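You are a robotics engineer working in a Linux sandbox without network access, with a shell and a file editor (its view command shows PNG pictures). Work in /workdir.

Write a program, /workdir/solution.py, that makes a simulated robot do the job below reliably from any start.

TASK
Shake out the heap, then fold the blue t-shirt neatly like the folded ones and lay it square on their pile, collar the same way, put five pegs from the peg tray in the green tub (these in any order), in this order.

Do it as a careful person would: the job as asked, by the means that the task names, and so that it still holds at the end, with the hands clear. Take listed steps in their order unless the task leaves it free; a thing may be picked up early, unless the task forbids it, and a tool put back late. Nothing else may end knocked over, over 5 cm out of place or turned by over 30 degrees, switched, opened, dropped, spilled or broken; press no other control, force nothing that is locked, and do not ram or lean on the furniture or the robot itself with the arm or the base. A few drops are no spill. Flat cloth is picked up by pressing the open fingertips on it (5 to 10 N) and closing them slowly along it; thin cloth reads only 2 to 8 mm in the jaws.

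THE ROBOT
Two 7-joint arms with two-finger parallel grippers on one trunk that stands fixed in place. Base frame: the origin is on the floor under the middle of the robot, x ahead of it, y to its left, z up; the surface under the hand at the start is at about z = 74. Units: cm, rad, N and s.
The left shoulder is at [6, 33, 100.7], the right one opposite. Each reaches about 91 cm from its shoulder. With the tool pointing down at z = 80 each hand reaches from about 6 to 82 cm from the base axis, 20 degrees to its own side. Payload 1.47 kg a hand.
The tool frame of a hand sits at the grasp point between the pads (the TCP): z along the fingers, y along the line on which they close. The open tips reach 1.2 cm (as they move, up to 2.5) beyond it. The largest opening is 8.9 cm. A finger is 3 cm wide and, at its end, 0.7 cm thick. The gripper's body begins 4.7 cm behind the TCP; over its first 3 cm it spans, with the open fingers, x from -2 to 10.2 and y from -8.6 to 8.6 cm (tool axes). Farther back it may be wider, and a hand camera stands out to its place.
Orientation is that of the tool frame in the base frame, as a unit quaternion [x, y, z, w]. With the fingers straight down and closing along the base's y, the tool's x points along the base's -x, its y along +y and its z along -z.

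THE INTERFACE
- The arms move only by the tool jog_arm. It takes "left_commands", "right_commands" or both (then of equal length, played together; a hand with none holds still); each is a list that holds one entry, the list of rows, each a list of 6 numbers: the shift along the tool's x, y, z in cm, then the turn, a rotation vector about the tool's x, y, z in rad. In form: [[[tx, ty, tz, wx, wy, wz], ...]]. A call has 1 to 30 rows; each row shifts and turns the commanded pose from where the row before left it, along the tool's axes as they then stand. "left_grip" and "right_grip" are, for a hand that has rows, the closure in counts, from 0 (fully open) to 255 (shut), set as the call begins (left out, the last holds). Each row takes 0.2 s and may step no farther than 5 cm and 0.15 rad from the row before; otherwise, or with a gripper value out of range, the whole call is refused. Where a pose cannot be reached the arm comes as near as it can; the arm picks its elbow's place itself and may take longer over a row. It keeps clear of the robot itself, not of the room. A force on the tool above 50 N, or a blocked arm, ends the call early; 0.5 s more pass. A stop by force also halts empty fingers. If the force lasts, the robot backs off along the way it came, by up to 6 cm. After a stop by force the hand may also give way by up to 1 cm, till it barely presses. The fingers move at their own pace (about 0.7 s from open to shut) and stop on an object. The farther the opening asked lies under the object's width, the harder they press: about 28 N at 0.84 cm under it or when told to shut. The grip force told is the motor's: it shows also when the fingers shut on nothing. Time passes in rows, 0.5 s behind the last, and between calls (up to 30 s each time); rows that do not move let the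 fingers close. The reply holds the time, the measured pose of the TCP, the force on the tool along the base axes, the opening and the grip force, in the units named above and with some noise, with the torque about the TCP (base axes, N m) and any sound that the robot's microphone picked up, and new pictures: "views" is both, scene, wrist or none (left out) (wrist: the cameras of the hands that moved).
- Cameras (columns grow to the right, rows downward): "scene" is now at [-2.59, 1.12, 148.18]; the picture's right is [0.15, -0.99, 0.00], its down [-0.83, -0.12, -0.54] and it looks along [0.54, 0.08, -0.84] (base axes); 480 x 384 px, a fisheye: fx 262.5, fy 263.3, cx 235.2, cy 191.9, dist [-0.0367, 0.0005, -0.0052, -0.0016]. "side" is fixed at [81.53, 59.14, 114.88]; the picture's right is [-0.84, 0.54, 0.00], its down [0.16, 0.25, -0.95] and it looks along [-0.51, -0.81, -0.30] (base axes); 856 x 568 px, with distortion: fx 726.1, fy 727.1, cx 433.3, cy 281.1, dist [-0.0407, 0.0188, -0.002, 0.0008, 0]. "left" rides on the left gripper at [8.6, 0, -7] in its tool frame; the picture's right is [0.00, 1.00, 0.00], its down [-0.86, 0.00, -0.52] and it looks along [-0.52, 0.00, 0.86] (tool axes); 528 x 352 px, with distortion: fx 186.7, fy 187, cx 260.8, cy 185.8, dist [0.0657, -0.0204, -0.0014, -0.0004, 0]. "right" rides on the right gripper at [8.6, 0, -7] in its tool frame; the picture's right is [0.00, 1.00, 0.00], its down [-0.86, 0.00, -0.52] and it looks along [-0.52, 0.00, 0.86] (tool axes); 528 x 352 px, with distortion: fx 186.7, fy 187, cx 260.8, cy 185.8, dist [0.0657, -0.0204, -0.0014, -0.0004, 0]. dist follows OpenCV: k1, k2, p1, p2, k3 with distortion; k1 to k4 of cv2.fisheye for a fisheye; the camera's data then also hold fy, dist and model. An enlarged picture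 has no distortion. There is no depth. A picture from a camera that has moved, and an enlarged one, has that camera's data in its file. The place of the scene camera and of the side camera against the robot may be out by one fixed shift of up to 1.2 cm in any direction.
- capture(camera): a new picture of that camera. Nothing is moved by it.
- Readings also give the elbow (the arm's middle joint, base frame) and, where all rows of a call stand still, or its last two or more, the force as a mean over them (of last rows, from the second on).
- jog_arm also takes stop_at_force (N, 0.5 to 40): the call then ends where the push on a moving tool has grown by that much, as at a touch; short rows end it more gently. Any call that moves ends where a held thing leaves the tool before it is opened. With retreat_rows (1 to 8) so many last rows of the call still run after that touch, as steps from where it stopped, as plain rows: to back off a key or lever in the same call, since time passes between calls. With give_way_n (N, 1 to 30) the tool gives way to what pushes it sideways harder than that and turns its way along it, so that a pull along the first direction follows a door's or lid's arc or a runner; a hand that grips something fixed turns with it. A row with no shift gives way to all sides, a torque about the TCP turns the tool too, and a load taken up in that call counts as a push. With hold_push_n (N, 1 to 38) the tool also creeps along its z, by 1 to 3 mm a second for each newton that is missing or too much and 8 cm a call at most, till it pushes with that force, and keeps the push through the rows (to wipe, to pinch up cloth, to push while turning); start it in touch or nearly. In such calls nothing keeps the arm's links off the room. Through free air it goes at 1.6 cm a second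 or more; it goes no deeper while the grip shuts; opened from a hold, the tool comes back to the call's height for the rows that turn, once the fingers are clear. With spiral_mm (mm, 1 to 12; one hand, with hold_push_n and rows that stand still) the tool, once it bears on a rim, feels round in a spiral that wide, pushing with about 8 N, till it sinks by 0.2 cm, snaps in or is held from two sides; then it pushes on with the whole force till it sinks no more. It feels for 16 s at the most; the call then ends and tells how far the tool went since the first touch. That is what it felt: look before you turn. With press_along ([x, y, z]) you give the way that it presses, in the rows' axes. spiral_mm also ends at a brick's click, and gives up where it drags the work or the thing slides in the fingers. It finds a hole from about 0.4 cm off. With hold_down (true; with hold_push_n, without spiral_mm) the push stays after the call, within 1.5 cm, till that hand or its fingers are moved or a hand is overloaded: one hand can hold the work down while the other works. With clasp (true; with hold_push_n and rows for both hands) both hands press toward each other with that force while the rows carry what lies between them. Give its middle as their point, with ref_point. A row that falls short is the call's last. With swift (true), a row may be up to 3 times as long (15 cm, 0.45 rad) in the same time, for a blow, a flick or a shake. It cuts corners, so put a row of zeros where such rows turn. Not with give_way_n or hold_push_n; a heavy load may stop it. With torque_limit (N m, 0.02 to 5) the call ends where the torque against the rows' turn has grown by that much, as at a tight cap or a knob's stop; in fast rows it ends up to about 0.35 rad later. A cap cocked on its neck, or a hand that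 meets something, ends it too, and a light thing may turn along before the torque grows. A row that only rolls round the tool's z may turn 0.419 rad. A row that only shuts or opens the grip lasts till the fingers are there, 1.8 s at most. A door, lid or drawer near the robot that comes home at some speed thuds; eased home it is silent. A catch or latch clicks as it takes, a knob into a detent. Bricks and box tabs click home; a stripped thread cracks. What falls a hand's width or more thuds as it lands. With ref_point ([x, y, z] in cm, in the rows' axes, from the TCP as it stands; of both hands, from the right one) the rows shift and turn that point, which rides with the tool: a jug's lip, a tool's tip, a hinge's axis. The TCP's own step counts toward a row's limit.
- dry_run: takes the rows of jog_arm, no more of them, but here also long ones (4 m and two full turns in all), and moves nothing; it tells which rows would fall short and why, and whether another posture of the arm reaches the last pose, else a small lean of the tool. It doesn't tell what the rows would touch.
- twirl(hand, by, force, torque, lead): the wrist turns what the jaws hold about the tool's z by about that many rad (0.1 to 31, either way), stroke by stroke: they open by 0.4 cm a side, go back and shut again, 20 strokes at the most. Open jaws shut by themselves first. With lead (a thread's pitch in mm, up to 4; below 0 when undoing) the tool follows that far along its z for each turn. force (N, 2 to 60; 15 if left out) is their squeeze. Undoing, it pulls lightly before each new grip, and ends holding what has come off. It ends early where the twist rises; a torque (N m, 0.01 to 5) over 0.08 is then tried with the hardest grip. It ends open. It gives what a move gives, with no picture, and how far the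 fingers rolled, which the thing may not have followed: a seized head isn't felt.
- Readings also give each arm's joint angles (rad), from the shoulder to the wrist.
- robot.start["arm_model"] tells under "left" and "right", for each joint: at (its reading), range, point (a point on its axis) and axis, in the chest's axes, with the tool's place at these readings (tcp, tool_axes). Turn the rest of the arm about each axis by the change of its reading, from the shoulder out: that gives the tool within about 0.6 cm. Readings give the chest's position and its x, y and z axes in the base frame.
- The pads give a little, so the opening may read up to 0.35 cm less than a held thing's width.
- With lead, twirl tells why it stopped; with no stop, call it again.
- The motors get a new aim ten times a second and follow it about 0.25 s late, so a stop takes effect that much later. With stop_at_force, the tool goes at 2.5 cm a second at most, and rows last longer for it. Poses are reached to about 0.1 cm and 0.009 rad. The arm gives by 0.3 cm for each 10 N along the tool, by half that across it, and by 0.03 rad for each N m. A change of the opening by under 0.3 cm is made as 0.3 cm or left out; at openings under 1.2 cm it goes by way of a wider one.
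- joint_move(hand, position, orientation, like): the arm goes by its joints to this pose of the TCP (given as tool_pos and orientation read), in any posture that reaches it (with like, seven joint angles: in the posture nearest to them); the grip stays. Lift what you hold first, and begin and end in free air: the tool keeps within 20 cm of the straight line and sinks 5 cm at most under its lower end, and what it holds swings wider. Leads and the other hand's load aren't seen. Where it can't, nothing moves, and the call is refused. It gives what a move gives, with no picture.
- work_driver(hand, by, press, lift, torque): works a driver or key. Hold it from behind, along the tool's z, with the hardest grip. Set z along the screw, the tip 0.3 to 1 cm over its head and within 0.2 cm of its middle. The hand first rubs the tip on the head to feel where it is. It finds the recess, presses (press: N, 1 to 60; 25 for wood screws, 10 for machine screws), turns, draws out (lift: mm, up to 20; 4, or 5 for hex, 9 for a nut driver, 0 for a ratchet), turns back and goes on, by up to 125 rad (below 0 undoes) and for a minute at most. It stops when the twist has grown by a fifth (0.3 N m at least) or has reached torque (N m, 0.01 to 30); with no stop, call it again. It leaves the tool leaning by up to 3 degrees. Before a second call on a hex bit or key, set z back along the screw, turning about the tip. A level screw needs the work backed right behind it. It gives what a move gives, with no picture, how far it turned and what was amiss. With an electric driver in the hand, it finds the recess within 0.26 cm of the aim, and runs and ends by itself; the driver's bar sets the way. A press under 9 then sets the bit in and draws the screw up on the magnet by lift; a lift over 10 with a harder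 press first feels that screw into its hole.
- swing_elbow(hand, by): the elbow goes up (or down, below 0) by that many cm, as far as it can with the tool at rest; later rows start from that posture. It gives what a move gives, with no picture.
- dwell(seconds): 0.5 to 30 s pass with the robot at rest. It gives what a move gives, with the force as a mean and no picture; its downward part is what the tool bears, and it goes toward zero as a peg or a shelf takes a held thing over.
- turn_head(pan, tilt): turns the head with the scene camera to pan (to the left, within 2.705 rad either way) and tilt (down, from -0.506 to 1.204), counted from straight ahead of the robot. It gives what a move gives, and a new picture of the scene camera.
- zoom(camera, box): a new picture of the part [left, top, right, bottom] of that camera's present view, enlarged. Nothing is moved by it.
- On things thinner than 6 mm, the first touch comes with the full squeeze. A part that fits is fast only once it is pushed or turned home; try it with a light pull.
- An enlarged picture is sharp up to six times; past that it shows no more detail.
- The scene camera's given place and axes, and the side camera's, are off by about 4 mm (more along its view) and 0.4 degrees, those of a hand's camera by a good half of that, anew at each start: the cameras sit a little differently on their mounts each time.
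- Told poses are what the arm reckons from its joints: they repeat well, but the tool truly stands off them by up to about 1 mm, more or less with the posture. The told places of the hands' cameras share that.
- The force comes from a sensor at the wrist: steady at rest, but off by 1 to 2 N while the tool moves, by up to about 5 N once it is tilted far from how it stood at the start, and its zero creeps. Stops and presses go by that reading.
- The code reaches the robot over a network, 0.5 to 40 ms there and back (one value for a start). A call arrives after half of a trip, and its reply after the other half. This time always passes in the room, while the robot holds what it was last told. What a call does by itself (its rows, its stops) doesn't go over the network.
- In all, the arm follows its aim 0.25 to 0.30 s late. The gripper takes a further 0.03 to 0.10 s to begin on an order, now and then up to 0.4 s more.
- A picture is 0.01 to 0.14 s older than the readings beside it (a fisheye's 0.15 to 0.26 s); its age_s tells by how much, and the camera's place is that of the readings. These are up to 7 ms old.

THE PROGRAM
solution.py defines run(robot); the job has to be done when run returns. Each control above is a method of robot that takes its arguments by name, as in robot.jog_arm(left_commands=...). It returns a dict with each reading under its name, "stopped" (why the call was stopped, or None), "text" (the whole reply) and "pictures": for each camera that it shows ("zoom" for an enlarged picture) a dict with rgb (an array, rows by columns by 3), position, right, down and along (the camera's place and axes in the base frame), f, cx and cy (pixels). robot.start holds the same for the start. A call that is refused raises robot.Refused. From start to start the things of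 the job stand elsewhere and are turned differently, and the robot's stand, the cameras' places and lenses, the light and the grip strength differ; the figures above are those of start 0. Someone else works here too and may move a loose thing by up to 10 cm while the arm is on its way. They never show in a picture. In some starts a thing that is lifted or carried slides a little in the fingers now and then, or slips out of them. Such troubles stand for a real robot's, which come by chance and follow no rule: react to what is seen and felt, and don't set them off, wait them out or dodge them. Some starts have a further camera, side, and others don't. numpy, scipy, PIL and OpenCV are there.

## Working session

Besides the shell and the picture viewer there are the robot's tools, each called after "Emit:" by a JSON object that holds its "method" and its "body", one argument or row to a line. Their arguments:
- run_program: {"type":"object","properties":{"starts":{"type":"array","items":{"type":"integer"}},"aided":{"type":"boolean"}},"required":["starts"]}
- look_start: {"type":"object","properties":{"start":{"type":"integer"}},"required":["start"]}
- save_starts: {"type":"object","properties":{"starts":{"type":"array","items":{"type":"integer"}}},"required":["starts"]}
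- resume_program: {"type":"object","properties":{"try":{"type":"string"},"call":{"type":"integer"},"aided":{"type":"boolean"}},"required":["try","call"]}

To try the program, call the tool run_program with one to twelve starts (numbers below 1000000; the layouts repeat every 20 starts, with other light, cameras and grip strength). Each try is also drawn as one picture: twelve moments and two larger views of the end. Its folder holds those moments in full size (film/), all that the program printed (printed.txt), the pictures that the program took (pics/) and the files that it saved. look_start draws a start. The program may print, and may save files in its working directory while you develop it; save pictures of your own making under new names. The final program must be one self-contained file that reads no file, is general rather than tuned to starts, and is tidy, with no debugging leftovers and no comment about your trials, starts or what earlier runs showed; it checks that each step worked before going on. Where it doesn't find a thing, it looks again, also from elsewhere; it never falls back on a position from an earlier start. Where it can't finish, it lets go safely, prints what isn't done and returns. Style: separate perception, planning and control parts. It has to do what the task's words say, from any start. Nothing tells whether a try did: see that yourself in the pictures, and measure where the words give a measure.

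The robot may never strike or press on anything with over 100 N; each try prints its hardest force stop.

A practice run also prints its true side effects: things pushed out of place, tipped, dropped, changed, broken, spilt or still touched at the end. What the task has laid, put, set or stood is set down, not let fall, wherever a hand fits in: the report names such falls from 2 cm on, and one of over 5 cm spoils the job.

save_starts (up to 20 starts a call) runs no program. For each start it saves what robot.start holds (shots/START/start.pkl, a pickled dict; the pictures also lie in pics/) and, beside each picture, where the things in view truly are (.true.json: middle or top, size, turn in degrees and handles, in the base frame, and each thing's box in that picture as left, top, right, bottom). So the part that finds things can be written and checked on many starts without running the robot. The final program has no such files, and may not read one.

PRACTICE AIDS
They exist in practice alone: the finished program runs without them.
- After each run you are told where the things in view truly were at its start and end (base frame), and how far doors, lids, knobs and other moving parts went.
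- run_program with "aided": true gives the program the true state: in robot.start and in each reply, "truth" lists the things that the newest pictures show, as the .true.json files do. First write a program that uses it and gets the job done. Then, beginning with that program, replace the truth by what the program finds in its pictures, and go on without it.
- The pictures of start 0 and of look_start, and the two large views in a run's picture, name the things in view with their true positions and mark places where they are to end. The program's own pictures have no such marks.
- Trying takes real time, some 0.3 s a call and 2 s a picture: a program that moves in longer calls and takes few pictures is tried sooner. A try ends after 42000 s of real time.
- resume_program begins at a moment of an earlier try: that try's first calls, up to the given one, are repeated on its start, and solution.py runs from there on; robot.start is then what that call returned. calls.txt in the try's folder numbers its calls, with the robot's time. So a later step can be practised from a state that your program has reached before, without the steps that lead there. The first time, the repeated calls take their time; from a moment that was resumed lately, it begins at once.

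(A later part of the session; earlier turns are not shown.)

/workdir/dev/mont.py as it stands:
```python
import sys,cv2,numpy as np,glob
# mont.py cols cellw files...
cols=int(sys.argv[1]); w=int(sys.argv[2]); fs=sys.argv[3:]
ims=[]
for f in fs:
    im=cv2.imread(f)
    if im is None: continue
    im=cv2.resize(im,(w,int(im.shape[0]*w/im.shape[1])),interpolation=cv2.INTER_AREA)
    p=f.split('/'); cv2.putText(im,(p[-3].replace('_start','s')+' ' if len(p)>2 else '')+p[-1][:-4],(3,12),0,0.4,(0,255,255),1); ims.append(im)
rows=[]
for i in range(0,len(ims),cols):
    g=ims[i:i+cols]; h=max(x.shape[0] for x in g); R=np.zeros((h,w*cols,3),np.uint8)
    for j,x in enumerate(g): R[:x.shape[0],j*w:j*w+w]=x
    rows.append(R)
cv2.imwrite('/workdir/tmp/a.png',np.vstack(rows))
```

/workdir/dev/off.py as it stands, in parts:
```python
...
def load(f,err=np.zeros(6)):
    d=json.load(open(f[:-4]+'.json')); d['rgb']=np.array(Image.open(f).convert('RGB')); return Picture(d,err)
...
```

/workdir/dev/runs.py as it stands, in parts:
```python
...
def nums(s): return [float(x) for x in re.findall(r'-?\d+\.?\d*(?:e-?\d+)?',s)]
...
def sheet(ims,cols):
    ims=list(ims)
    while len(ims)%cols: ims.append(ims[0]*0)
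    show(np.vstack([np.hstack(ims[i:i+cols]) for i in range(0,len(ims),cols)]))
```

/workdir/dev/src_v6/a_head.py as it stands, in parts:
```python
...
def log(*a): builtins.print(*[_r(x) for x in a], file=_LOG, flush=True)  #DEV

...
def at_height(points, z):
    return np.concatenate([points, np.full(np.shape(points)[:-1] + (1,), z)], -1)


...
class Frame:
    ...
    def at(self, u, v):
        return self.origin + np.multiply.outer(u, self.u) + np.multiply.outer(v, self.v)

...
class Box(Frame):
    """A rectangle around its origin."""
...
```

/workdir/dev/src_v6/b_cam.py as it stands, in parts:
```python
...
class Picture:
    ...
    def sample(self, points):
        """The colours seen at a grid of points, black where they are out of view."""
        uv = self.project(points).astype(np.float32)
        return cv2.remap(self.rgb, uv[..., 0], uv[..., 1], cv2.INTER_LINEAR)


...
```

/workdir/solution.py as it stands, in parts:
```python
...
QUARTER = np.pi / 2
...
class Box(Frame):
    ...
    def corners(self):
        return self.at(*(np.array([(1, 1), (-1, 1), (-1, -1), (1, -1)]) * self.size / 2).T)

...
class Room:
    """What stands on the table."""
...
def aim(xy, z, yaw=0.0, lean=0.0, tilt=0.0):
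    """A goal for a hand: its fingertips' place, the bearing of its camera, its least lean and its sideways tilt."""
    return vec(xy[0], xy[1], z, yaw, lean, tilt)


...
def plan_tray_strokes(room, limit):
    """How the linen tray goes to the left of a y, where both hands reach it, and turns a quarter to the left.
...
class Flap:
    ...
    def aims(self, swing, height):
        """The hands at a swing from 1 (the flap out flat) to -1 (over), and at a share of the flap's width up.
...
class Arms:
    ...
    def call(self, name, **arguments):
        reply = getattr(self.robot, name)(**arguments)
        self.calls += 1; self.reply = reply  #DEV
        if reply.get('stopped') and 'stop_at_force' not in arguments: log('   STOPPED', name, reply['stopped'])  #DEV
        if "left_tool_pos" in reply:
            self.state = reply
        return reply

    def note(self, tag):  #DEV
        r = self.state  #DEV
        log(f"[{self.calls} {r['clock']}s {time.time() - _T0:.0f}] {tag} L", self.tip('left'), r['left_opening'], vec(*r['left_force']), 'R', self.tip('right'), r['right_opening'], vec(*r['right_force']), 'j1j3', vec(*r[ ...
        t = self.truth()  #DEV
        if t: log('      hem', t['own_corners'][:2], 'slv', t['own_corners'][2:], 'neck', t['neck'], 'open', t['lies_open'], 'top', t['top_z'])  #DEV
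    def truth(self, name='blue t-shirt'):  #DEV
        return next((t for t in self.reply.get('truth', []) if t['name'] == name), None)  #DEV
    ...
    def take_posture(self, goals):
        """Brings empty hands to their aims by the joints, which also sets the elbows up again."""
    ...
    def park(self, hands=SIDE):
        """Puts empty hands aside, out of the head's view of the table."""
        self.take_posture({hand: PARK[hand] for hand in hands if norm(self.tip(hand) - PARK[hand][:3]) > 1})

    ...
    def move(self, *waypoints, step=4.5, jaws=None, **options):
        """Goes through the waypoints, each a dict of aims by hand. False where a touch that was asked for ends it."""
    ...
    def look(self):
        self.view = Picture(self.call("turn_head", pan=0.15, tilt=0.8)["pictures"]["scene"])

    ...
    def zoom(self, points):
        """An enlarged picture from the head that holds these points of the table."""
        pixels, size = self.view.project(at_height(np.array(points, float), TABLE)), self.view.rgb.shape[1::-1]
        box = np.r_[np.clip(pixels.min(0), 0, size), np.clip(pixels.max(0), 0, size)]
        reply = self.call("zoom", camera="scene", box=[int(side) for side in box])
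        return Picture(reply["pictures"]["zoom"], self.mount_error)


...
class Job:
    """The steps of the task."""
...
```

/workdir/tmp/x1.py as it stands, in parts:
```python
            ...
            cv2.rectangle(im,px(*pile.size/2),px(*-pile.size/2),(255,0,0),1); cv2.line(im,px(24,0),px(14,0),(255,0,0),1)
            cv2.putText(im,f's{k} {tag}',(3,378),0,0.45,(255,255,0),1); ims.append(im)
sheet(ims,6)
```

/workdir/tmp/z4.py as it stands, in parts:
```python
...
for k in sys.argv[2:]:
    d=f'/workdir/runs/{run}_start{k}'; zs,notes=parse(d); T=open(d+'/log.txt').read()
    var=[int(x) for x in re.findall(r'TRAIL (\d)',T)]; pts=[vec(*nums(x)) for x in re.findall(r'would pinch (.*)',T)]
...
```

View /workdir/tmp/a.png

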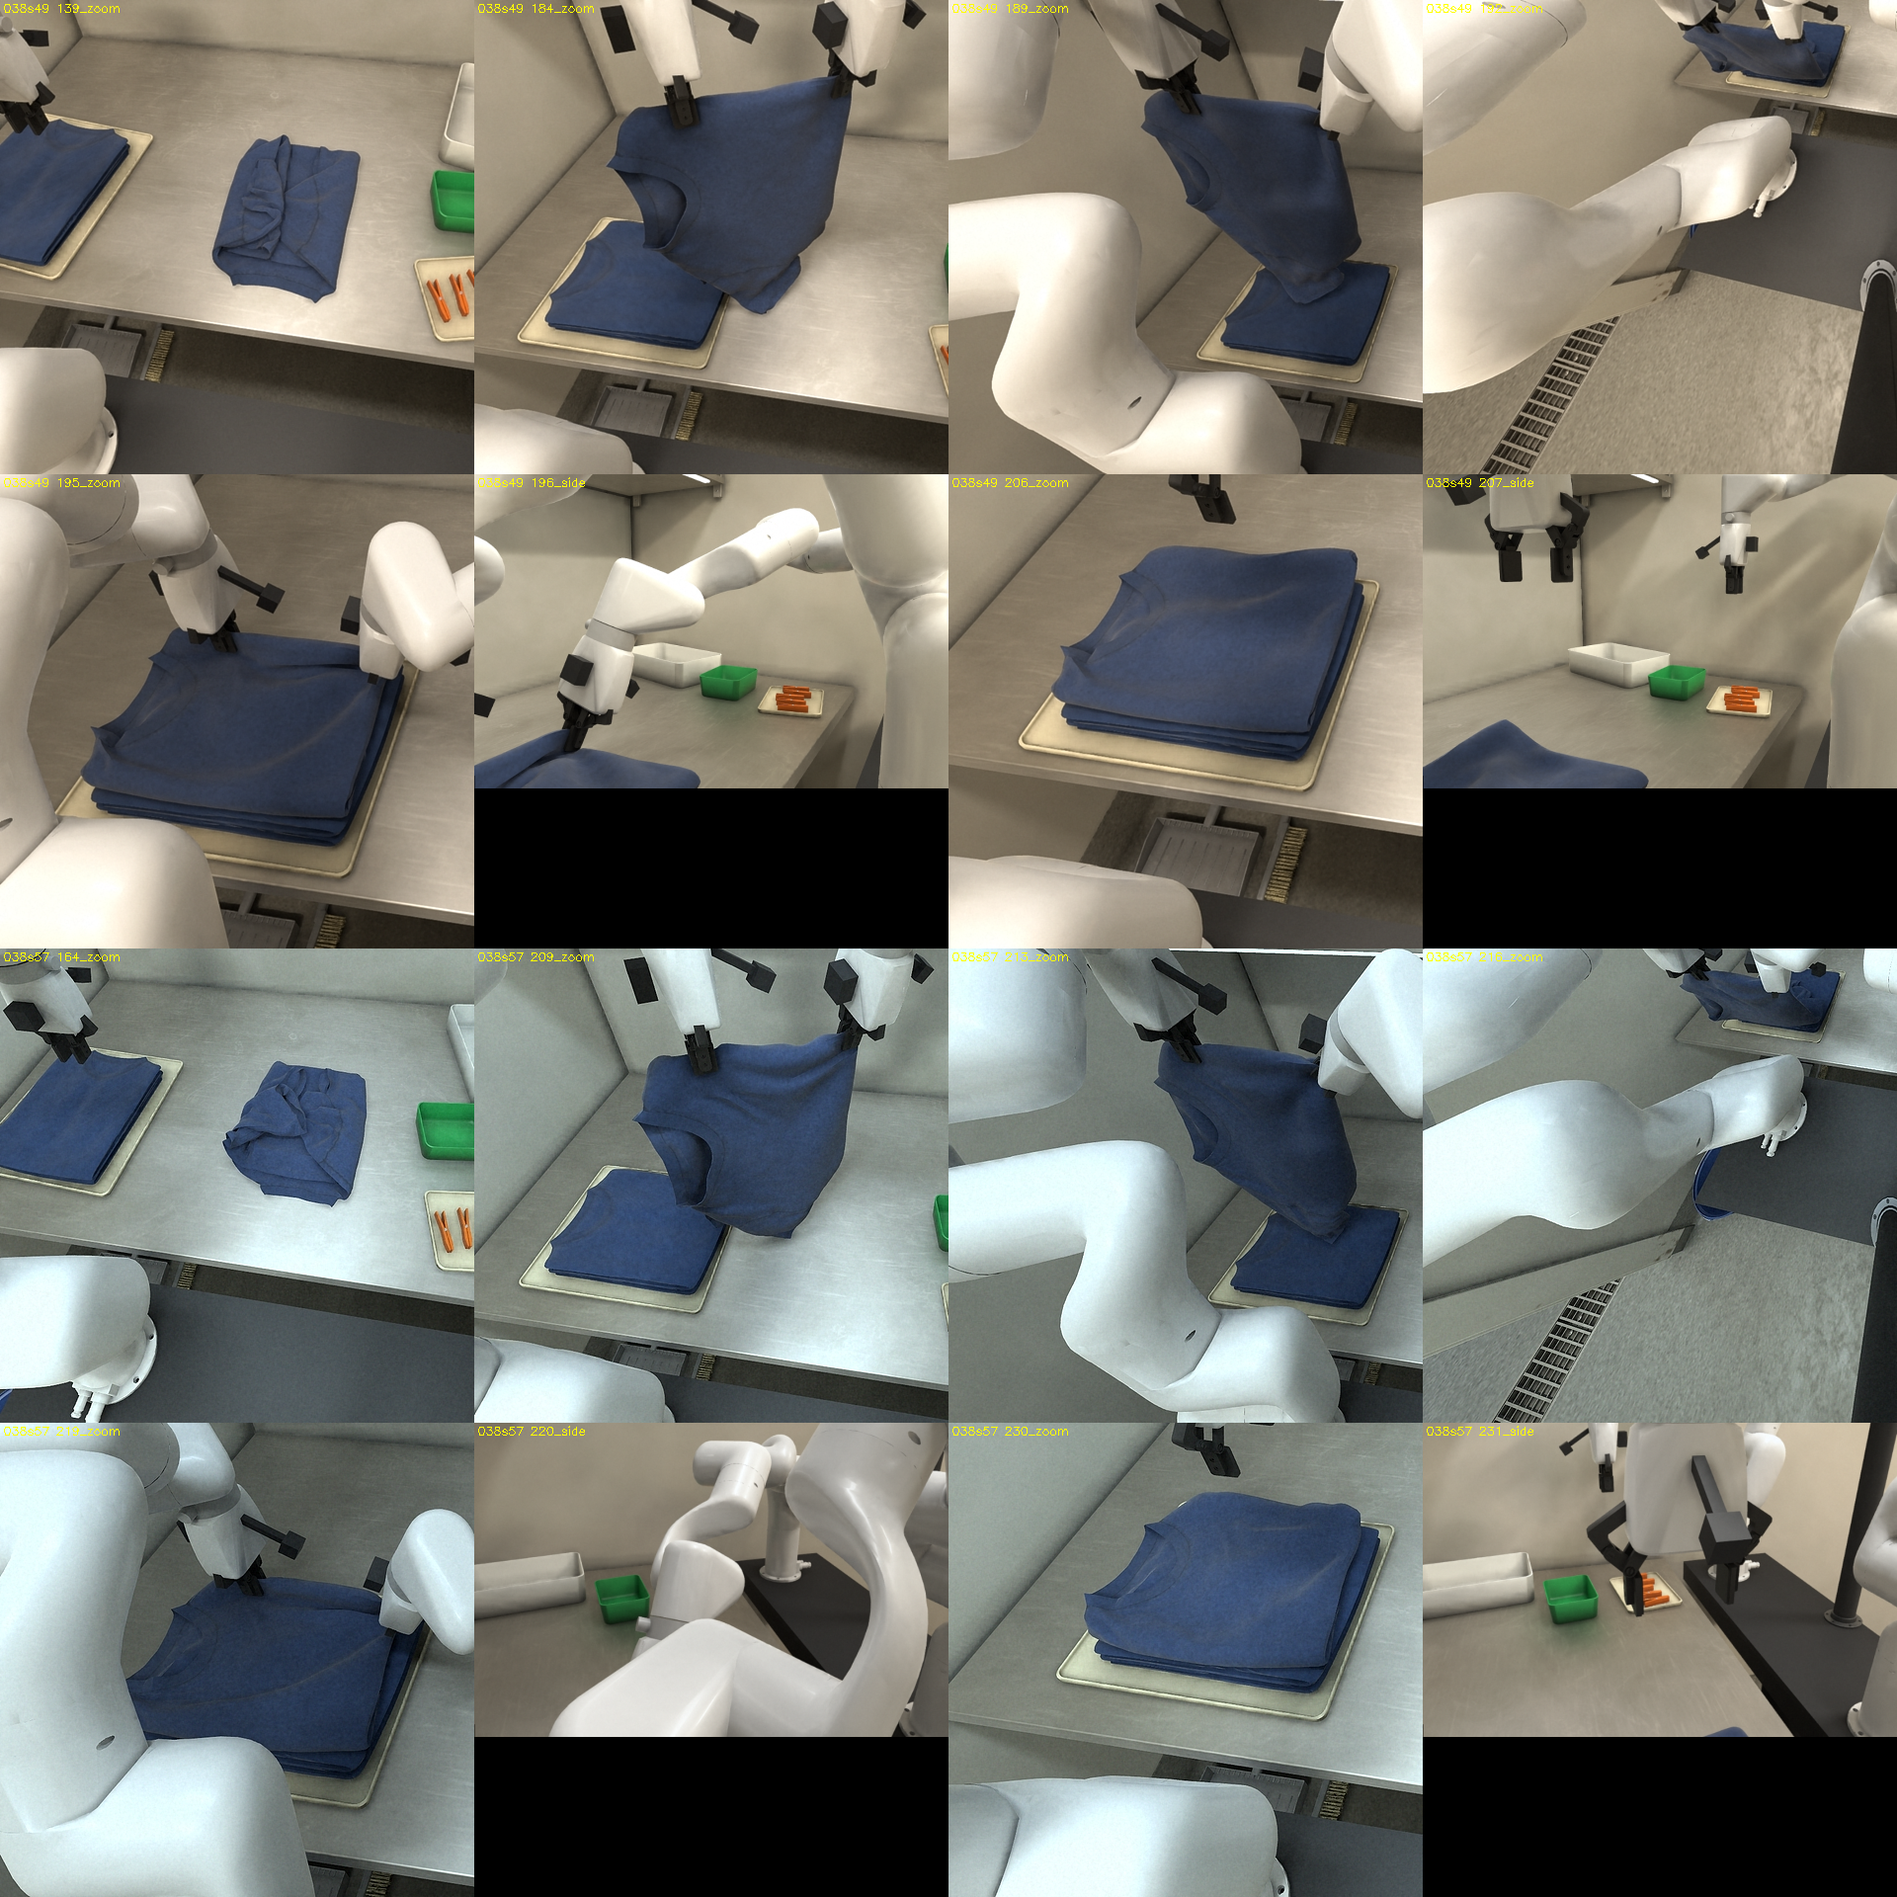

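```bash
cd /workdir && for k in 40 43 44 46 47 48 49 50 54 57 58 59; do echo "== $k"; grep -A2 "released L" runs/038_start$k/log.txt | tail -1 | cut -c1-900; done; grep -E "\] (put|shut) L" runs/038_start*/log.txt | grep -B1 " put " | cut -c1-150
```

```text
== 40
      {'name': 'blue t-shirt', 'centre': [45.0, 43.0, 79.7], 'corners': [[33.4, 60.1, 80.2], [32.2, 26.5, 80.3], [57.3, 27.8, 81.2], [58.3, 58.7, 80.2]], 'top_z': 82.5, 'own_corners': [[43.7, 56.4, 78.6], [57.0, 53.8, 80.1], [40.1, 48.5, 79.3], [48.5, 44.3, 79.0]], 'lies_open': 0.28, 'neck': [45.9, 61.8, 79.1]} [{'name': 'folded t-shirt', 'centre': [45.3, 44.3, 77.4], 'size': [28.6, 37.2, 2.0], 'yaw': -2.0, 'tilt': 0, 'foot_top_z': [76.5, 78.4]}]
== 43
      {'name': 'blue t-shirt', 'centre': [46.0, 32.5, 79.7], 'corners': [[33.4, 49.1, 79.2], [33.8, 15.6, 80.5], [58.4, 17.1, 81.6], [59.3, 48.9, 78.2]], 'top_z': 82.0, 'own_corners': [[43.9, 45.6, 78.6], [54.7, 45.3, 80.0], [41.8, 37.6, 79.2], [48.9, 33.9, 79.0]], 'lies_open': 0.28, 'neck': [45.8, 50.9, 78.6]} [{'name': 'folded t-shirt', 'centre': [45.4, 33.6, 77.4], 'size': [28.6, 37.2, 2.0], 'yaw': -1.0, 'tilt': 0, 'foot_top_z': [76.5, 78.4]}]
== 44
      {'name': 'blue t-shirt', 'centre': [45.8, 41.3, 79.7], 'corners': [[33.4, 58.3, 79.6], [32.5, 24.8, 79.2], [57.9, 25.0, 82.1], [59.4, 58.5, 80.0]], 'top_z': 82.6, 'own_corners': [[41.3, 53.5, 78.6], [52.3, 54.5, 79.3], [42.1, 42.3, 79.8], [48.7, 45.1, 79.4]], 'lies_open': 0.29, 'neck': [47.6, 60.4, 78.6]} [{'name': 'folded t-shirt', 'centre': [45.8, 42.7, 77.4], 'size': [28.6, 37.2, 2.0], 'yaw': 0.0, 'tilt': 0, 'foot_top_z': [76.5, 78.4]}]
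== 46
      {'name': 'blue t-shirt', 'centre': [44.9, 36.4, 79.7], 'corners': [[32.9, 53.7, 80.4], [32.3, 19.6, 80.0], [58.4, 21.8, 81.0], [59.0, 52.6, 79.1]], 'top_z': 82.3, 'own_corners': [[42.5, 49.3, 78.6], [56.4, 46.2, 80.3], [39.7, 42.9, 79.5], [42.8, 37.7, 78.9]], 'lies_open': 0.28, 'neck': [44.4, 55.5, 78.8]} [{'name': 'folded t-shirt', 'centre': [44.8, 38.2, 77.4], 'size': [28.6, 37.2, 2.0], 'yaw': 0.0, 'tilt': 0, 'foot_top_z': [76.5, 78.4]}]
== 47
      {'name': 'blue t-shirt', 'centre': [44.5, 37.2, 79.7], 'corners': [[32.0, 54.5, 79.6], [31.5, 20.4, 80.3], [56.3, 21.2, 81.7], [56.6, 54.4, 79.8]], 'top_z': 82.7, 'own_corners': [[42.8, 48.6, 79.4], [56.6, 47.4, 80.3], [40.0, 43.1, 79.3], [47.4, 40.4, 78.5]], 'lies_open': 0.28, 'neck': [45.8, 56.3, 78.9]} [{'name': 'folded t-shirt', 'centre': [44.4, 38.5, 77.4], 'size': [28.6, 37.2, 2.0], 'yaw': -1.0, 'tilt': 0, 'foot_top_z': [76.5, 78.4]}]
== 48
      {'name': 'blue t-shirt', 'centre': [45.9, 41.5, 79.7], 'corners': [[33.5, 58.4, 80.1], [32.9, 25.0, 80.3], [58.5, 26.0, 81.0], [59.5, 57.0, 80.0]], 'top_z': 82.3, 'own_corners': [[42.8, 55.2, 78.6], [58.8, 50.0, 80.5], [43.2, 45.7, 80.2], [48.7, 43.1, 78.5]], 'lies_open': 0.29, 'neck': [46.2, 60.3, 78.8]} [{'name': 'folded t-shirt', 'centre': [45.3, 42.8, 77.4], 'size': [28.6, 37.2, 2.0], 'yaw': 0.0, 'tilt': 0, 'foot_top_z': [76.5, 78.4]}]
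== 49
      {'name': 'blue t-shirt', 'centre': [46.7, 42.1, 79.8], 'corners': [[34.0, 59.5, 80.7], [33.4, 26.1, 79.8], [59.6, 26.9, 83.1], [59.1, 58.5, 80.4]], 'top_z': 84.3, 'own_corners': [[43.3, 54.6, 78.5], [58.3, 54.7, 80.5], [43.1, 45.6, 80.0], [45.2, 45.9, 78.5]], 'lies_open': 0.28, 'neck': [46.7, 60.9, 78.7]} [{'name': 'folded t-shirt', 'centre': [45.4, 44.0, 77.4], 'size': [28.6, 37.2, 2.0], 'yaw': 0.0, 'tilt': 0, 'foot_top_z': [76.5, 78.4]}]
== 50
      {'name': 'blue t-shirt', 'centre': [44.7, 39.4, 79.8], 'corners': [[32.1, 56.3, 79.6], [31.3, 23.0, 80.1], [57.0, 23.6, 81.2], [57.9, 55.7, 80.4]], 'top_z': 82.4, 'own_corners': [[42.8, 52.0, 78.6], [57.4, 49.2, 80.7], [41.6, 47.1, 79.3], [46.9, 41.7, 78.5]], 'lies_open': 0.28, 'neck': [45.4, 58.2, 78.6]} [{'name': 'folded t-shirt', 'centre': [44.8, 40.2, 77.4], 'size': [28.6, 37.2, 2.0], 'yaw': -1.0, 'tilt': 0, 'foot_top_z': [76.5, 78.4]}]
== 54
      {'name': 'blue t-shirt', 'centre': [45.3, 43.9, 79.7], 'corners': [[31.5, 27.5, 80.1], [57.1, 28.1, 81.9], [59.1, 58.3, 79.6], [33.1, 61.3, 79.9]], 'top_z': 82.5, 'own_corners': [[44.2, 57.4, 78.6], [57.5, 54.5, 81.1], [42.8, 50.1, 79.3], [47.0, 44.7, 78.5]], 'lies_open': 0.28, 'neck': [45.3, 62.2, 78.8]} [{'name': 'folded t-shirt', 'centre': [45.4, 45.4, 77.4], 'size': [28.6, 37.2, 2.0], 'yaw': -2.0, 'tilt': 0, 'foot_top_z': [76.5, 78.4]}]
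== 57
      {'name': 'blue t-shirt', 'centre': [45.2, 47.8, 79.8], 'corners': [[32.7, 64.4, 79.9], [33.0, 30.9, 79.2], [57.2, 33.6, 81.7], [58.8, 63.1, 79.0]], 'top_z': 83.3, 'own_corners': [[42.4, 61.3, 78.6], [57.2, 59.5, 80.8], [42.9, 50.5, 80.2], [48.8, 48.2, 78.9]], 'lies_open': 0.27, 'neck': [44.1, 66.2, 79.2]} [{'name': 'folded t-shirt', 'centre': [44.2, 49.1, 77.4], 'size': [28.6, 37.2, 2.0], 'yaw': -1.0, 'tilt': 0, 'foot_top_z': [76.5, 78.4]}]
== 58
      {'name': 'blue t-shirt', 'centre': [45.0, 43.8, 79.7], 'corners': [[32.2, 61.2, 79.7], [31.4, 26.9, 79.8], [57.9, 29.2, 82.5], [58.4, 60.7, 79.3]], 'top_z': 83.1, 'own_corners': [[42.2, 57.0, 78.6], [57.5, 55.2, 80.4], [43.0, 49.9, 79.2], [44.3, 43.0, 78.5]], 'lies_open': 0.29, 'neck': [43.7, 63.1, 78.7]} [{'name': 'folded t-shirt', 'centre': [44.7, 45.4, 77.4], 'size': [28.6, 37.2, 2.0], 'yaw': 0.0, 'tilt': 0, 'foot_top_z': [76.5, 78.4]}]
== 59
      {'name': 'blue t-shirt', 'centre': [45.2, 42.0, 79.7], 'corners': [[33.1, 59.5, 80.2], [31.2, 26.0, 80.2], [57.1, 25.8, 81.8], [58.8, 58.0, 80.4]], 'top_z': 82.8, 'own_corners': [[43.3, 54.6, 78.6], [57.7, 52.4, 80.7], [41.1, 48.0, 79.2], [46.8, 43.4, 78.6]], 'lies_open': 0.28, 'neck': [45.9, 61.0, 78.7]} [{'name': 'folded t-shirt', 'centre': [44.8, 43.7, 77.4], 'size': [28.6, 37.2, 2.0], 'yaw': -1.0, 'tilt': 0, 'foot_top_z': [76.5, 78.4]}]
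runs/038_start40/log.txt:[178 336.9s 4014] shut L [48.2 -2.4 75.1] 1.0 [1.2 0.4 7.1] R [70.3 -1.9 74.7] 0.85 [-0.2 -0.8  6.8] j1j3 [0.4 0.3] [0.4 0.1]
runs/038_start40/log.txt:[189 358.4s 4549] put L [55.3 50.9 80.5] 0.92 [-1.2 -0.5  1.1] R [54.7 29.2 80.5] 0.75 [-0.7 -0.7  1.3] j1j3 [-0.2 -0.2] [0.9
--
runs/038_start43/log.txt:[177 348.1s 4115] shut L [ 47.9 -12.3  74.9] 0.84 [0.9 0.7 7.3] R [ 70.2 -12.   74.6] 0.77 [ 0.  -1.1  6.6] j1j3 [0.5 0.4] [0
runs/038_start43/log.txt:[188 369.8s 4630] put L [56.1 40.9 80.6] 0.79 [-0.7 -0.5  0.7] R [55.4 18.4 80.6] 0.72 [0.  0.6 0.9] j1j3 [-0.2  0.1] [0.8 0.
--
runs/038_start44/log.txt:[190 366.5s 4210] shut L [49.2  0.2 74.7] 0.82 [1.4 0.  6. ] R [72.5  1.3 75. ] 0.88 [0.  0.3 6.9] j1j3 [0.4 0.3] [0.4 0.2]
runs/038_start44/log.txt:[201 387.9s 4784] put L [56.  50.1 80.5] 0.75 [-0.4 -0.9  0.4] R [55.4 27.  80.4] 0.71 [-0.4  0.7  1.8] j1j3 [-0.1 -0.2] [0.9
--
runs/038_start46/log.txt:[173 337.3s 4007] shut L [45.1 -7.7 75.2] 0.85 [0.5 0.1 7.6] R [67.5 -5.8 74.7] 0.71 [0.2 1.  7.2] j1j3 [0.5 0.4] [0.3 0.2]
runs/038_start46/log.txt:[184 359.7s 4530] put L [55.3 45.5 80.5] 0.76 [-1.  -0.9  2.2] R [55.1 23.2 80.5] 0.6 [-0.3 -0.2  0.7] j1j3 [-0.1 -0.2] [0.8 
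--
runs/038_start47/log.txt:[180 351.4s 4132] shut L [44.  -8.5 74.9] 1.03 [ 1.6 -0.8  7.2] R [66.4 -7.5 74.8] 0.81 [0.  0.1 7.4] j1j3 [0.5 0.4] [0.3 0.2
runs/038_start47/log.txt:[191 374.2s 4949] put L [54.5 45.8 80.7] 0.97 [-0.8 -0.7  0.5] R [53.9 23.5 80.4] 0.71 [-0.6 -0.1  1.1] j1j3 [-0.1 -0.2] [0.8
--
runs/038_start48/log.txt:[176 346.1s 4074] shut L [50. -4. 75.] 1.0 [ 1.2 -0.2  6.9] R [72.1 -3.5 75. ] 0.8 [-0.4  0.6  7.2] j1j3 [0.4 0.3] [0.3 0.1]
runs/038_start48/log.txt:[187 368.3s 4635] put L [56.  49.9 80.7] 0.93 [-1.2 -0.7  0.3] R [55.1 27.9 80.4] 0.72 [-0.9  0.6  0.9] j1j3 [-0.2 -0.1] [0.9
--
runs/038_start49/log.txt:[151 299.4s 3385] shut L [44.1 -1.9 74.8] 1.04 [1.4 0.  6.8] R [66.2 -4.  74.7] 0.81 [-0.5  0.1  6.8] j1j3 [0.4 0.4] [0.3 0.2
runs/038_start49/log.txt:[162 320.4s 3909] put L [56.2 50.9 80.6] 0.96 [ 0.3 -0.6 -0.2] R [55.9 28.7 80.5] 0.78 [-0.4 -0.2  1.7] j1j3 [-0.1 -0.2] [0.9
--
runs/038_start50/log.txt:[168 332.2s 3858] shut L [46.7 -5.9 74.7] 1.12 [1.3 0.3 7. ] R [68.6 -4.9 74.6] 0.68 [-0.5  0.5  7.7] j1j3 [0.5 0.4] [0.3 0.2
runs/038_start50/log.txt:[179 353.9s 4339] put L [54.5 47.3 80.5] 1.03 [-0.4  0.   0.3] R [53.7 25.2 80.5] 0.64 [-1.   0.3  1. ] j1j3 [-0.1 -0.2] [0.9
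--
runs/038_start54/log.txt:[173 351.7s 4169] shut L [46.7 -3.1 75. ] 1.08 [ 0.7 -0.7  7.5] R [68.3 -2.3 75. ] 0.8 [-0.2  0.3  7.2] j1j3 [0.4 0.4] [0.3 0
runs/038_start54/log.txt:[184 375.0s 4777] put L [55.1 51.8 80.6] 0.97 [-0.6 -0.3  1.1] R [54.6 30.6 80.6] 0.68 [-0.6 -0.2  1. ] j1j3 [-0.2 -0.2] [0.9
--
runs/038_start57/log.txt:[173 338.9s 3809] shut L [46.4 -1.4 75.2] 1.01 [ 1.2 -0.2  7. ] R [68.3 -1.9 74.7] 0.85 [0.  0.7 7.1] j1j3 [0.4 0.4] [0.3 0.2
runs/038_start57/log.txt:[184 360.2s 4260] put L [55.  56.3 80.6] 0.88 [-1.1 -0.6  1.8] R [53.9 34.5 80.5] 0.72 [-0.8  1.2  1.8] j1j3 [-0.2 -0.2] [0.9
--
runs/038_start58/log.txt:[169 336.8s 4498] shut L [44.6 -3.4 75.1] 0.88 [ 1.7 -0.8  7.2] R [67.1 -2.1 74.7] 0.8 [0.  0.3 6.9] j1j3 [0.4 0.4] [0.3 0.2]
runs/038_start58/log.txt:[180 357.9s 5033] put L [55.8 52.9 80.9] 0.76 [-0.3 -1.   0.9] R [55.2 30.4 80.5] 0.69 [-1.   0.5  0.4] j1j3 [-0.1 -0.3] [0.9
--
runs/038_start59/log.txt:[173 331.6s 3856] shut L [45.  -2.3 75. ] 1.15 [0.4 1.6 7.4] R [67.5 -2.4 74.7] 0.81 [-0.5  1.1  6.8] j1j3 [0.4 0.4] [0.3 0.2
runs/038_start59/log.txt:[184 353.6s 4353] put L [55.2 50.8 80.6] 1.05 [-1.5 -0.2  1.3] R [54.4 28.3 80.3] 0.71 [-0.6  0.9  1.8] j1j3 [-0.1 -0.2] [0.9
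```

```bash
cd /workdir && cat tmp/z5.py; cat dev/off.py; cat dev/runs.py
```

```text
exec(open('/workdir/dev/off.py').read()); exec(open('/workdir/dev/runs.py').read())
import os
for d in sorted(sum([glob.glob(f'/workdir/runs/{r}_start*') for r in sys.argv[1:]],[])):
    T=open(d+'/log.txt').read()
    calls=[l.split() for l in open(d+'/calls.txt')]
    pc=[int(c[0]) for c in calls if len(c)>3 and c[3] in('capture','turn_head','zoom')]
    pics=[f for f in sorted(glob.glob(d+'/pics/*.png')) if not os.path.basename(f).startswith('000')]
    for m in re.finditer(r'\[(\d+) [\d.]+s \d+\] released L',T):
        w=int(m[1]); v=nums(re.findall(r'   pile <(.*?)>',T[:m.start()])[-1]); pile=Box(v[:2],np.radians(v[2]),v[3:])
        Ps=[load(f) for c,f in zip(pc,pics) if c<w and f.endswith('left.png')][-2:]
        top=nums(T[T.index('survey'):][:60])[1]; t=time.time()
        print(d[-11:],top,round(find_height(Ps,pile,top),2),re.findall(r'STACK.*',T)[-1],round(time.time()-t,1))
import json,sys,glob
from PIL import Image
exec(open('/workdir/dev/src/a_head.py').read().replace("open('log.txt', 'w')","sys.stdout"))
for _f in ('b_cam','c_see','d_plan'):
    try: exec(open(f'/workdir/dev/src/{_f}.py').read())
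    except FileNotFoundError: pass
def load(f,err=np.zeros(6)):
    d=json.load(open(f[:-4]+'.json')); d['rgb']=np.array(Image.open(f).convert('RGB')); return Picture(d,err)
def show(rgb,f='/workdir/tmp/a.png'): Image.fromarray(rgb).save(f)
# exec after off.py: parse a run folder
import re,ast
def nums(s): return [float(x) for x in re.findall(r'-?\d+\.?\d*(?:e-?\d+)?',s)]
def parse(d):
    L=open(d+'/log.txt').read().split('\n'); notes=[]; room=None; err=np.zeros(6)
    for i,l in enumerate(L):
        m=re.match(r'\[(\d+) ([\d.]+)s \d+\] (.*?) L (\[.*?\]) ([\d.]+) (\[.*?\]) R (\[.*?\]) ([\d.]+)',l)
        if m:
            n=dict(call=int(m[1]),tag=m[3],left=vec(*nums(m[4])),right=vec(*nums(m[7])),lo=float(m[5]),ro=float(m[8]),truth=None)
            if L[i+1].startswith('      hem'): n['truth']=np.array(nums(L[i+1].split('open')[0])).reshape(5,3)
            notes.append(n)
        if l.startswith('survey'):
            b=[Box(v[:2],np.radians(v[2]),v[3:]) for v in map(nums,re.findall(r'<(.*?)>',l)[:4])]; e=nums(l)[:2]
            room=Room(e[0],b[0],e[1],b[1],b[2],b[3])
        if l.startswith('   anchors'):
            v=nums(l)[-6:]; err=np.r_[v[:3],np.radians(v[3:])]
    calls=[l.split() for l in open(d+'/calls.txt')]; zc=[int(c[0]) for c in calls if len(c)>3 and c[3]=='zoom']
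    zs=sorted(glob.glob(d+'/pics/*zoom.png')); zc=zc[len(zc)-len(zs):]; out=[]
    for c,f in zip(zc,zs):
        prev=[n for n in notes if n['call']<=c]
        out.append(dict(call=c,file=f,note=prev[-1] if prev else None,err=err,room=room,start=int(d.split('start')[-1])))
    return out,notes
def topview(z,box=(18,98,-38,52),cell=0.27,marks=True,h=74.6):
    P=Plan(load(z['file'],z['err']),h,box,cell); im=np.ascontiguousarray((255*(P.rgb[::-1,::-1]/255.)**0.62).astype(np.uint8))
    px=lambda p:(int((box[3]-p[1])/cell),int((box[1]-p[0])/cell)); z['px']=px
    n=z['note']
    if marks and n and n['truth'] is not None and z['call']-n['call']<3:
        for p,c in zip(n['truth'],[(255,0,0),(255,120,0),(0,255,0),(0,255,255),(255,0,255)]): cv2.circle(im,px(p),3,c,-1)
    cv2.putText(im,f"s{z['start']} c{z['call']} {n['tag'] if n else ''}",(3,im.shape[0]-5),0,0.45,(255,255,0),1)
    return im
def sheet(ims,cols):
    ims=list(ims)
    while len(ims)%cols: ims.append(ims[0]*0)
    show(np.vstack([np.hstack(ims[i:i+cols]) for i in range(0,len(ims),cols)]))
```

```bash
cd /workdir && cat > tmp/h1.py <<'EOF'
# stereo height maps of the stack: run tag starts...
exec(open('/workdir/dev/off.py').read()); exec(open('/workdir/dev/runs.py').read())
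import os
run,tag=sys.argv[1:3]; ims=[]
def hmap(Ps,pile,top):
    u, v = np.meshgrid(np.arange(20, -20, -0.125), np.arange(17, -17, -0.125), indexing="ij")
    blur = lambda image, cells: cv2.GaussianBlur(image, (0, 0), cells)
    heights, agreement = np.arange(0, 8, 0.1), []
    for height in heights:
        seen = [p.sample(at_height(pile.at(u, v), top + height)).astype(np.float32) for p in Ps]
        one, other = (blur(light, 1.2) - blur(light, 5) for light in np.log(np.mean(seen, -1) + 5))
        agreement.append(blur(one * other, 9) / np.sqrt(blur(one ** 2, 9) * blur(other ** 2, 9) + 1e-12))
    return heights[np.argmax(agreement,0)],np.max(agreement,0)
for k in sys.argv[3:]:
    d=f'/workdir/runs/{run}_start{k}'; T=open(d+'/log.txt').read()
    calls=[l.split() for l in open(d+'/calls.txt')]
    pc=[int(c[0]) for c in calls if len(c)>3 and c[3] in('capture','turn_head','zoom')]
    pics=[f for f in sorted(glob.glob(d+'/pics/*.png')) if not os.path.basename(f).startswith('000')]
    for m in re.finditer(r'\[(\d+) [\d.]+s \d+\] '+tag+' L',T):
        w=int(m[1]); v=nums(re.findall(r'   pile <(.*?)>',T[:m.start()])[-1]); pile=Box(v[:2],np.radians(v[2]),v[3:])
        Ps=[load(f) for c,f in zip(pc,pics) if c<w and f.endswith('left.png')][-2:]
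        H,A=hmap(Ps,pile,78.3)
        im=cv2.applyColorMap(np.uint8(np.clip(H/6,0,1)*255),cv2.COLORMAP_JET)[...,::-1].copy(); im[A<0.25]=0
        px=lambda u,v:(int((17-v)*8),int((20-u)*8))
        cv2.rectangle(im,px(*pile.size/2),px(*-pile.size/2),(255,255,255),1)
        cv2.putText(im,f's{k} {tag}',(3,14),0,0.45,(255,255,255),1); ims.append(im)
sheet(ims,6)
EOF
python3 tmp/h1.py 038 released 40 43 44 46 47 48 49 50 54 57 58 59
```

```text
(no output)
```

View /workdir/tmp/a.png

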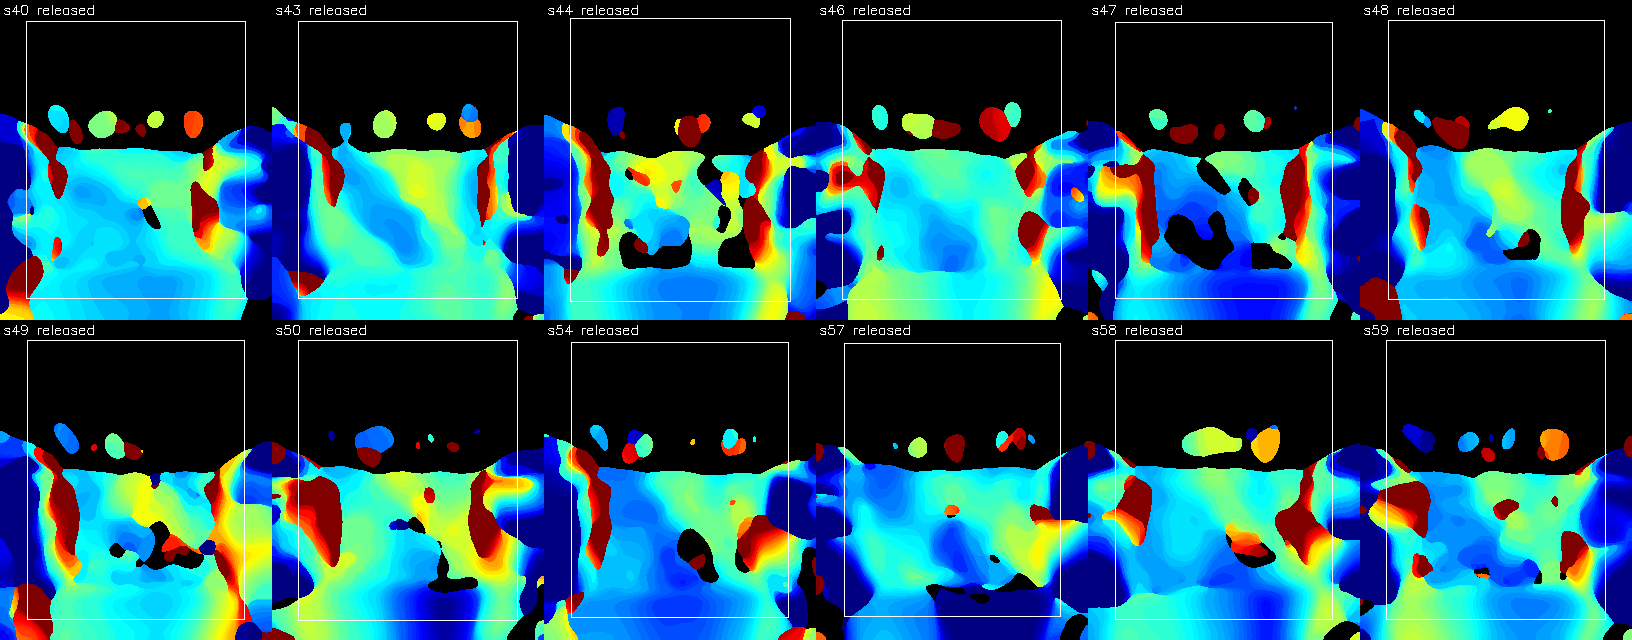

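```bash
cd /workdir && head -3 runs/038_start49/log.txt | cut -c1-400; sed -n 160,176p runs/038_start49/calls.txt
cat > tmp/res49_head.py <<'EOF'

def _job(robot):
    job = Job(robot); arms = job.arms
    T = """%s"""
    import re
    nums = lambda s: [float(x) for x in re.findall(r'-?\d+\.?\d*(?:e-?\d+)?', s)]
    l, a = T.split('\n')[:2]
    b = [Box(v[:2], np.radians(v[2]), v[3:]) for v in map(nums, re.findall(r'<(.*?)>', l)[:4])]; e = nums(l)[:2]
    job.room = room = Room(e[0], b[0], e[1], b[1], b[2], b[3], 6)
    v = nums(a)[-6:]; arms.mount_error = np.r_[v[:3], np.radians(v[3:])]
    room.pile, room.tray = Box((50.5, 62.8), np.radians(-6.8), (34.5, 27.3)), Box((50.5, 62.8), np.radians(-6.8), (36.5, 33.8))
    job.strokes = plan_tray_strokes(room, 22.2)
    room.pile, room.tray = Box((45.8, 43.5), QUARTER, (34.9, 27.2)), Box((45.2, 43.5), QUARTER, (36.5, 33.8))
    job.stacked = True
    arms.aims['left'][3] = QUARTER
    arms.look()
    return job

def _see(job, tag):
    arms = job.arms
    arms.park()
    arms.zoom(Box((52, 30), 0, (26, 22)).corners()); arms.note(tag); log('    ', arms.truth())
    arms.call('capture', camera='side')
EOF
python3 - <<'EOF'
T=''.join(open('/workdir/runs/038_start49/log.txt').readlines()[1:3])
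s=open('/workdir/tmp/res49_head.py').read()
open('/workdir/tmp/res49_head.py','w').write(s.replace('%s',T))
EOF
cat > tmp/exp.py <<'EOF'

def run(robot):
    job = _job(robot); arms = job.arms; top = job.room.top
    _see(job, 'before')
    for force in (3, 8):
        at = lambda z: {'right': aim((58, 29), top + z, QUARTER - np.pi + 0.3)}
        arms.take_posture(at(14))
        arms.move(at(7), jaws={'right': 0})
        arms.move(at(0.5), step=1.5, stop_at_force=force)
        arms.note('pat')
        arms.move(at(10), step=2)
        _see(job, 'after %d' % force)
EOF
cat tmp/solution_v6.py tmp/res49_head.py tmp/exp.py > solution.py; python3 -m py_compile solution.py; grep -n "survey\|anchors" solution.py | tail -3 | cut -c1-200
```

```text
VARIANT 1
survey edge 27.0 top 78.35 pile <[50.3 62.7] -6.0 [34.5 27.3]> tray <[50.3 62.9] -6.6 [36.5 33.9]> pegs <[ 38.3 -28.4] 13.7 [15.  21.2]> tub <[ 56.7 -28.5] 0.0 [12. 15.]> middle <[27.  13.8] 0.0 > lane <[31.5 16.5] 0.0 >
   anchors [array([-2.1,  1.9,  0. ]), array([-1.2,  0.2,  0. ])] [ 1.8 -0.4 -1.1] [ 0.  -0.2 -0.6]
160 314.9 s zoom
161 314.9 s capture
162 320.4 s jog_arm
163 320.4 s zoom
164 320.4 s capture
165 321.4 s jog_arm
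166 324.2 s jog_arm
167 327.7 s joint_move
168 328.8 s jog_arm
169 333.0 s joint_move
170 333.0 s capture
171 335.1 s joint_move
172 335.1 s capture
173 335.8 s zoom
174 335.8 s capture
175 335.9 s zoom
176 339.3 s joint_move
1813:        lost = self.attempt(self.survey)
1838:    T = """survey edge 27.0 top 78.35 pile <[50.3 62.7] -6.0 [34.5 27.3]> tray <[50.3 62.9] -6.6 [36.5 33.9]> pegs <[ 38.3 -28.4] 13.7 [15.  21.2]> tub <[ 56.7 -28.5] 0.0 [12. 15.]> middle <[27. 
1839:   anchors [array([-2.1,  1.9,  0. ]), array([-1.2,  0.2,  0. ])] [ 1.8 -0.4 -1.1] [ 0.  -0.2 -0.6]
```

Emit:
{"method": "resume_program", "body": {
  "try": "038_start49",
  "call": 174,
  "aided": true
}}

```text
start 49: the program ran to its end; ended at 366 s after 18 calls; force stops 0; side effects: ts linen was pushed out of place; picture: runs/039_start49/film.png
truly, at the start (base frame, cm): blue t-shirt middle [56.3, 15.1, 78.4], its own corners (two of the hem, then the upper outer ends) [[65.8, 16.0, 74.5], [55.3, 13.3, 74.2], [64.3, 27.8, 75.1], [63.3, 9.2, 74.1]], the middle of its top edge [45.4, 18.3, 74.5], 12% lying open; peg middle [39.9, -36.3, 75.3], turned -76.0 degrees; tub top [56.7, -28.7, 74.4], turned -89.0 degrees; peg middle [39.0, -28.3, 75.3], turned -75.0 degrees; peg middle [37.4, -24.6, 75.3], turned -82.0 degrees; peg middle [38.2, -32.6, 75.3], turned -83.0 degrees; peg middle [35.7, -20.9, 75.3], turned -73.0 degrees; green tub middle [56.7, -28.7, 77.0], turned -89.0 degrees; peg tray middle [38.2, -28.5, 74.6], turned -78.0 degrees
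truly, at the end (base frame, cm): blue t-shirt middle [46.7, 42.0, 79.7], its own corners (two of the hem, then the upper outer ends) [[43.3, 54.6, 78.5], [58.4, 54.7, 80.5], [43.1, 45.6, 80.0], [45.2, 45.9, 78.5]], the middle of its top edge [46.7, 60.9, 78.7], 28% lying open; peg middle [39.9, -36.3, 75.3], turned -76.0 degrees; tub top [56.7, -28.7, 74.4], turned -89.0 degrees; peg middle [39.0, -28.3, 75.3], turned -75.0 degrees; peg middle [37.4, -24.6, 75.3], turned -82.0 degrees; peg middle [38.2, -32.6, 75.3], turned -83.0 degrees; peg middle [35.7, -20.9, 75.3], turned -73.0 degrees; folded t-shirt middle [45.4, 44.0, 77.4], turned 0.0 degrees; folded t-shirt middle [45.4, 45.3, 75.4], turned -1.0 degrees; peg tray middle [38.2, -28.5, 74.6], turned -78.0 degrees; linen tray middle [45.3, 44.3, 74.6], turned 0.0 degrees; green tub middle [56.7, -28.7, 77.0], turned -89.0 degrees
```

```bash
cd /workdir; cat runs/039_start49/log.txt | cut -c1-420; cat runs/039_start49/printed.txt; ls runs/039_start49/pics; python3 dev/mont.py 3 600 runs/039_start49/pics/*zoom.png runs/039_start49/pics/0[0-9][1-9]_side.png
```

```text
VARIANT 0
[3 339.8s 2308] before L [ 41.9  48.  102. ] 8.03 [0.5 0.  0. ] R [ 42. -32. 102.] 2.77 [ 0.4 -0.2  0.5] j1j3 [-0.2 -0.2] [0. 0.]
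      hem [[43.3, 54.6, 78.5], [58.3, 54.7, 80.5]] slv [[43.1, 45.6, 80.0], [45.2, 45.9, 78.5]] neck [46.7, 60.9, 78.7] open 0.28 top 84.3
     {'name': 'blue t-shirt', 'centre': [46.7, 42.1, 79.8], 'corners': [[34.0, 59.5, 80.7], [33.4, 26.1, 79.8], [59.6, 26.9, 83.1], [59.1, 58.5, 80.4]], 'top_z': 84.3, 'own_corners': [[43.3, 54.6, 78.5], [58.3, 54.7, 80.5], [43.1, 45.6, 80.0], [45.2, 45.9, 78.5]], 'lies_open': 0.28, 'neck': [46.7, 60.9, 78.7]}
[7 347.7s 2353] pat L [ 41.9  48.  102. ] 8.03 [ 0.4 -0.1 -0.1] R [58.  29.1 79.9] 0.0 [ 0.7 -0.9  3.1] j1j3 [-0.2 -0.2] [0.7 0.3]
      hem [[43.3, 54.6, 78.5], [58.4, 54.7, 80.5]] slv [[43.1, 45.6, 80.0], [45.2, 45.9, 78.5]] neck [46.7, 60.9, 78.7] open 0.28 top 82.3
[10 352.9s 2374] after 3 L [ 42.  48. 102.] 8.03 [ 0.6  0.2 -0.2] R [ 42. -32. 102.] 0.0 [ 0.4 -0.3  0.4] j1j3 [-0.2 -0.2] [0. 0.]
      hem [[43.3, 54.6, 78.5], [58.4, 54.7, 80.5]] slv [[43.1, 45.6, 80.0], [45.2, 45.9, 78.5]] neck [46.7, 60.9, 78.7] open 0.28 top 82.3
     {'name': 'blue t-shirt', 'centre': [46.7, 42.0, 79.7], 'corners': [[34.0, 59.5, 80.7], [33.4, 26.1, 79.8], [60.0, 26.3, 80.5], [59.2, 58.5, 80.4]], 'top_z': 82.3, 'own_corners': [[43.3, 54.6, 78.5], [58.4, 54.7, 80.5], [43.1, 45.6, 80.0], [45.2, 45.9, 78.5]], 'lies_open': 0.28, 'neck': [46.7, 60.9, 78.7]}
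[14 360.8s 2412] pat L [ 41.9  48.  102. ] 8.03 [ 0.4 -0.2 -0.3] R [58.  29.  79.8] 0.0 [ 0.3 -0.3  3.5] j1j3 [-0.2 -0.2] [0.7 0.3]
      hem [[43.3, 54.6, 78.5], [58.4, 54.7, 80.5]] slv [[43.1, 45.6, 80.0], [45.2, 45.9, 78.5]] neck [46.7, 60.9, 78.7] open 0.28 top 82.2
[17 365.8s 2434] after 8 L [ 41.9  48.  102. ] 8.03 [ 0.5 -0.3 -0.2] R [ 42. -32. 102.] 0.0 [ 0.7 -0.2  0.7] j1j3 [-0.2 -0.2] [0. 0.]
      hem [[43.3, 54.6, 78.5], [58.4, 54.7, 80.5]] slv [[43.1, 45.6, 80.0], [45.2, 45.9, 78.5]] neck [46.7, 60.9, 78.7] open 0.28 top 82.3
     {'name': 'blue t-shirt', 'centre': [46.7, 42.0, 79.7], 'corners': [[34.0, 59.5, 80.7], [33.4, 26.1, 79.8], [60.1, 26.1, 80.0], [59.2, 58.5, 80.4]], 'top_z': 82.3, 'own_corners': [[43.3, 54.6, 78.5], [58.4, 54.7, 80.5], [43.1, 45.6, 80.0], [45.2, 45.9, 78.5]], 'lies_open': 0.28, 'neck': [46.7, 60.9, 78.7]}
209_side.json
209_side.png
210_scene.json
210_scene.png
212_zoom.json
212_zoom.png
213_side.json
213_side.png
219_zoom.json
219_zoom.png
220_side.json
220_side.png
227_zoom.json
227_zoom.png
228_side.json
228_side.png[ WARN:0@0.024] global loadsave.cpp:275 findDecoder imread_('runs/039_start49/pics/0[0-9][1-9]_side.png'): can't open/read file: check file path/integrity
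```

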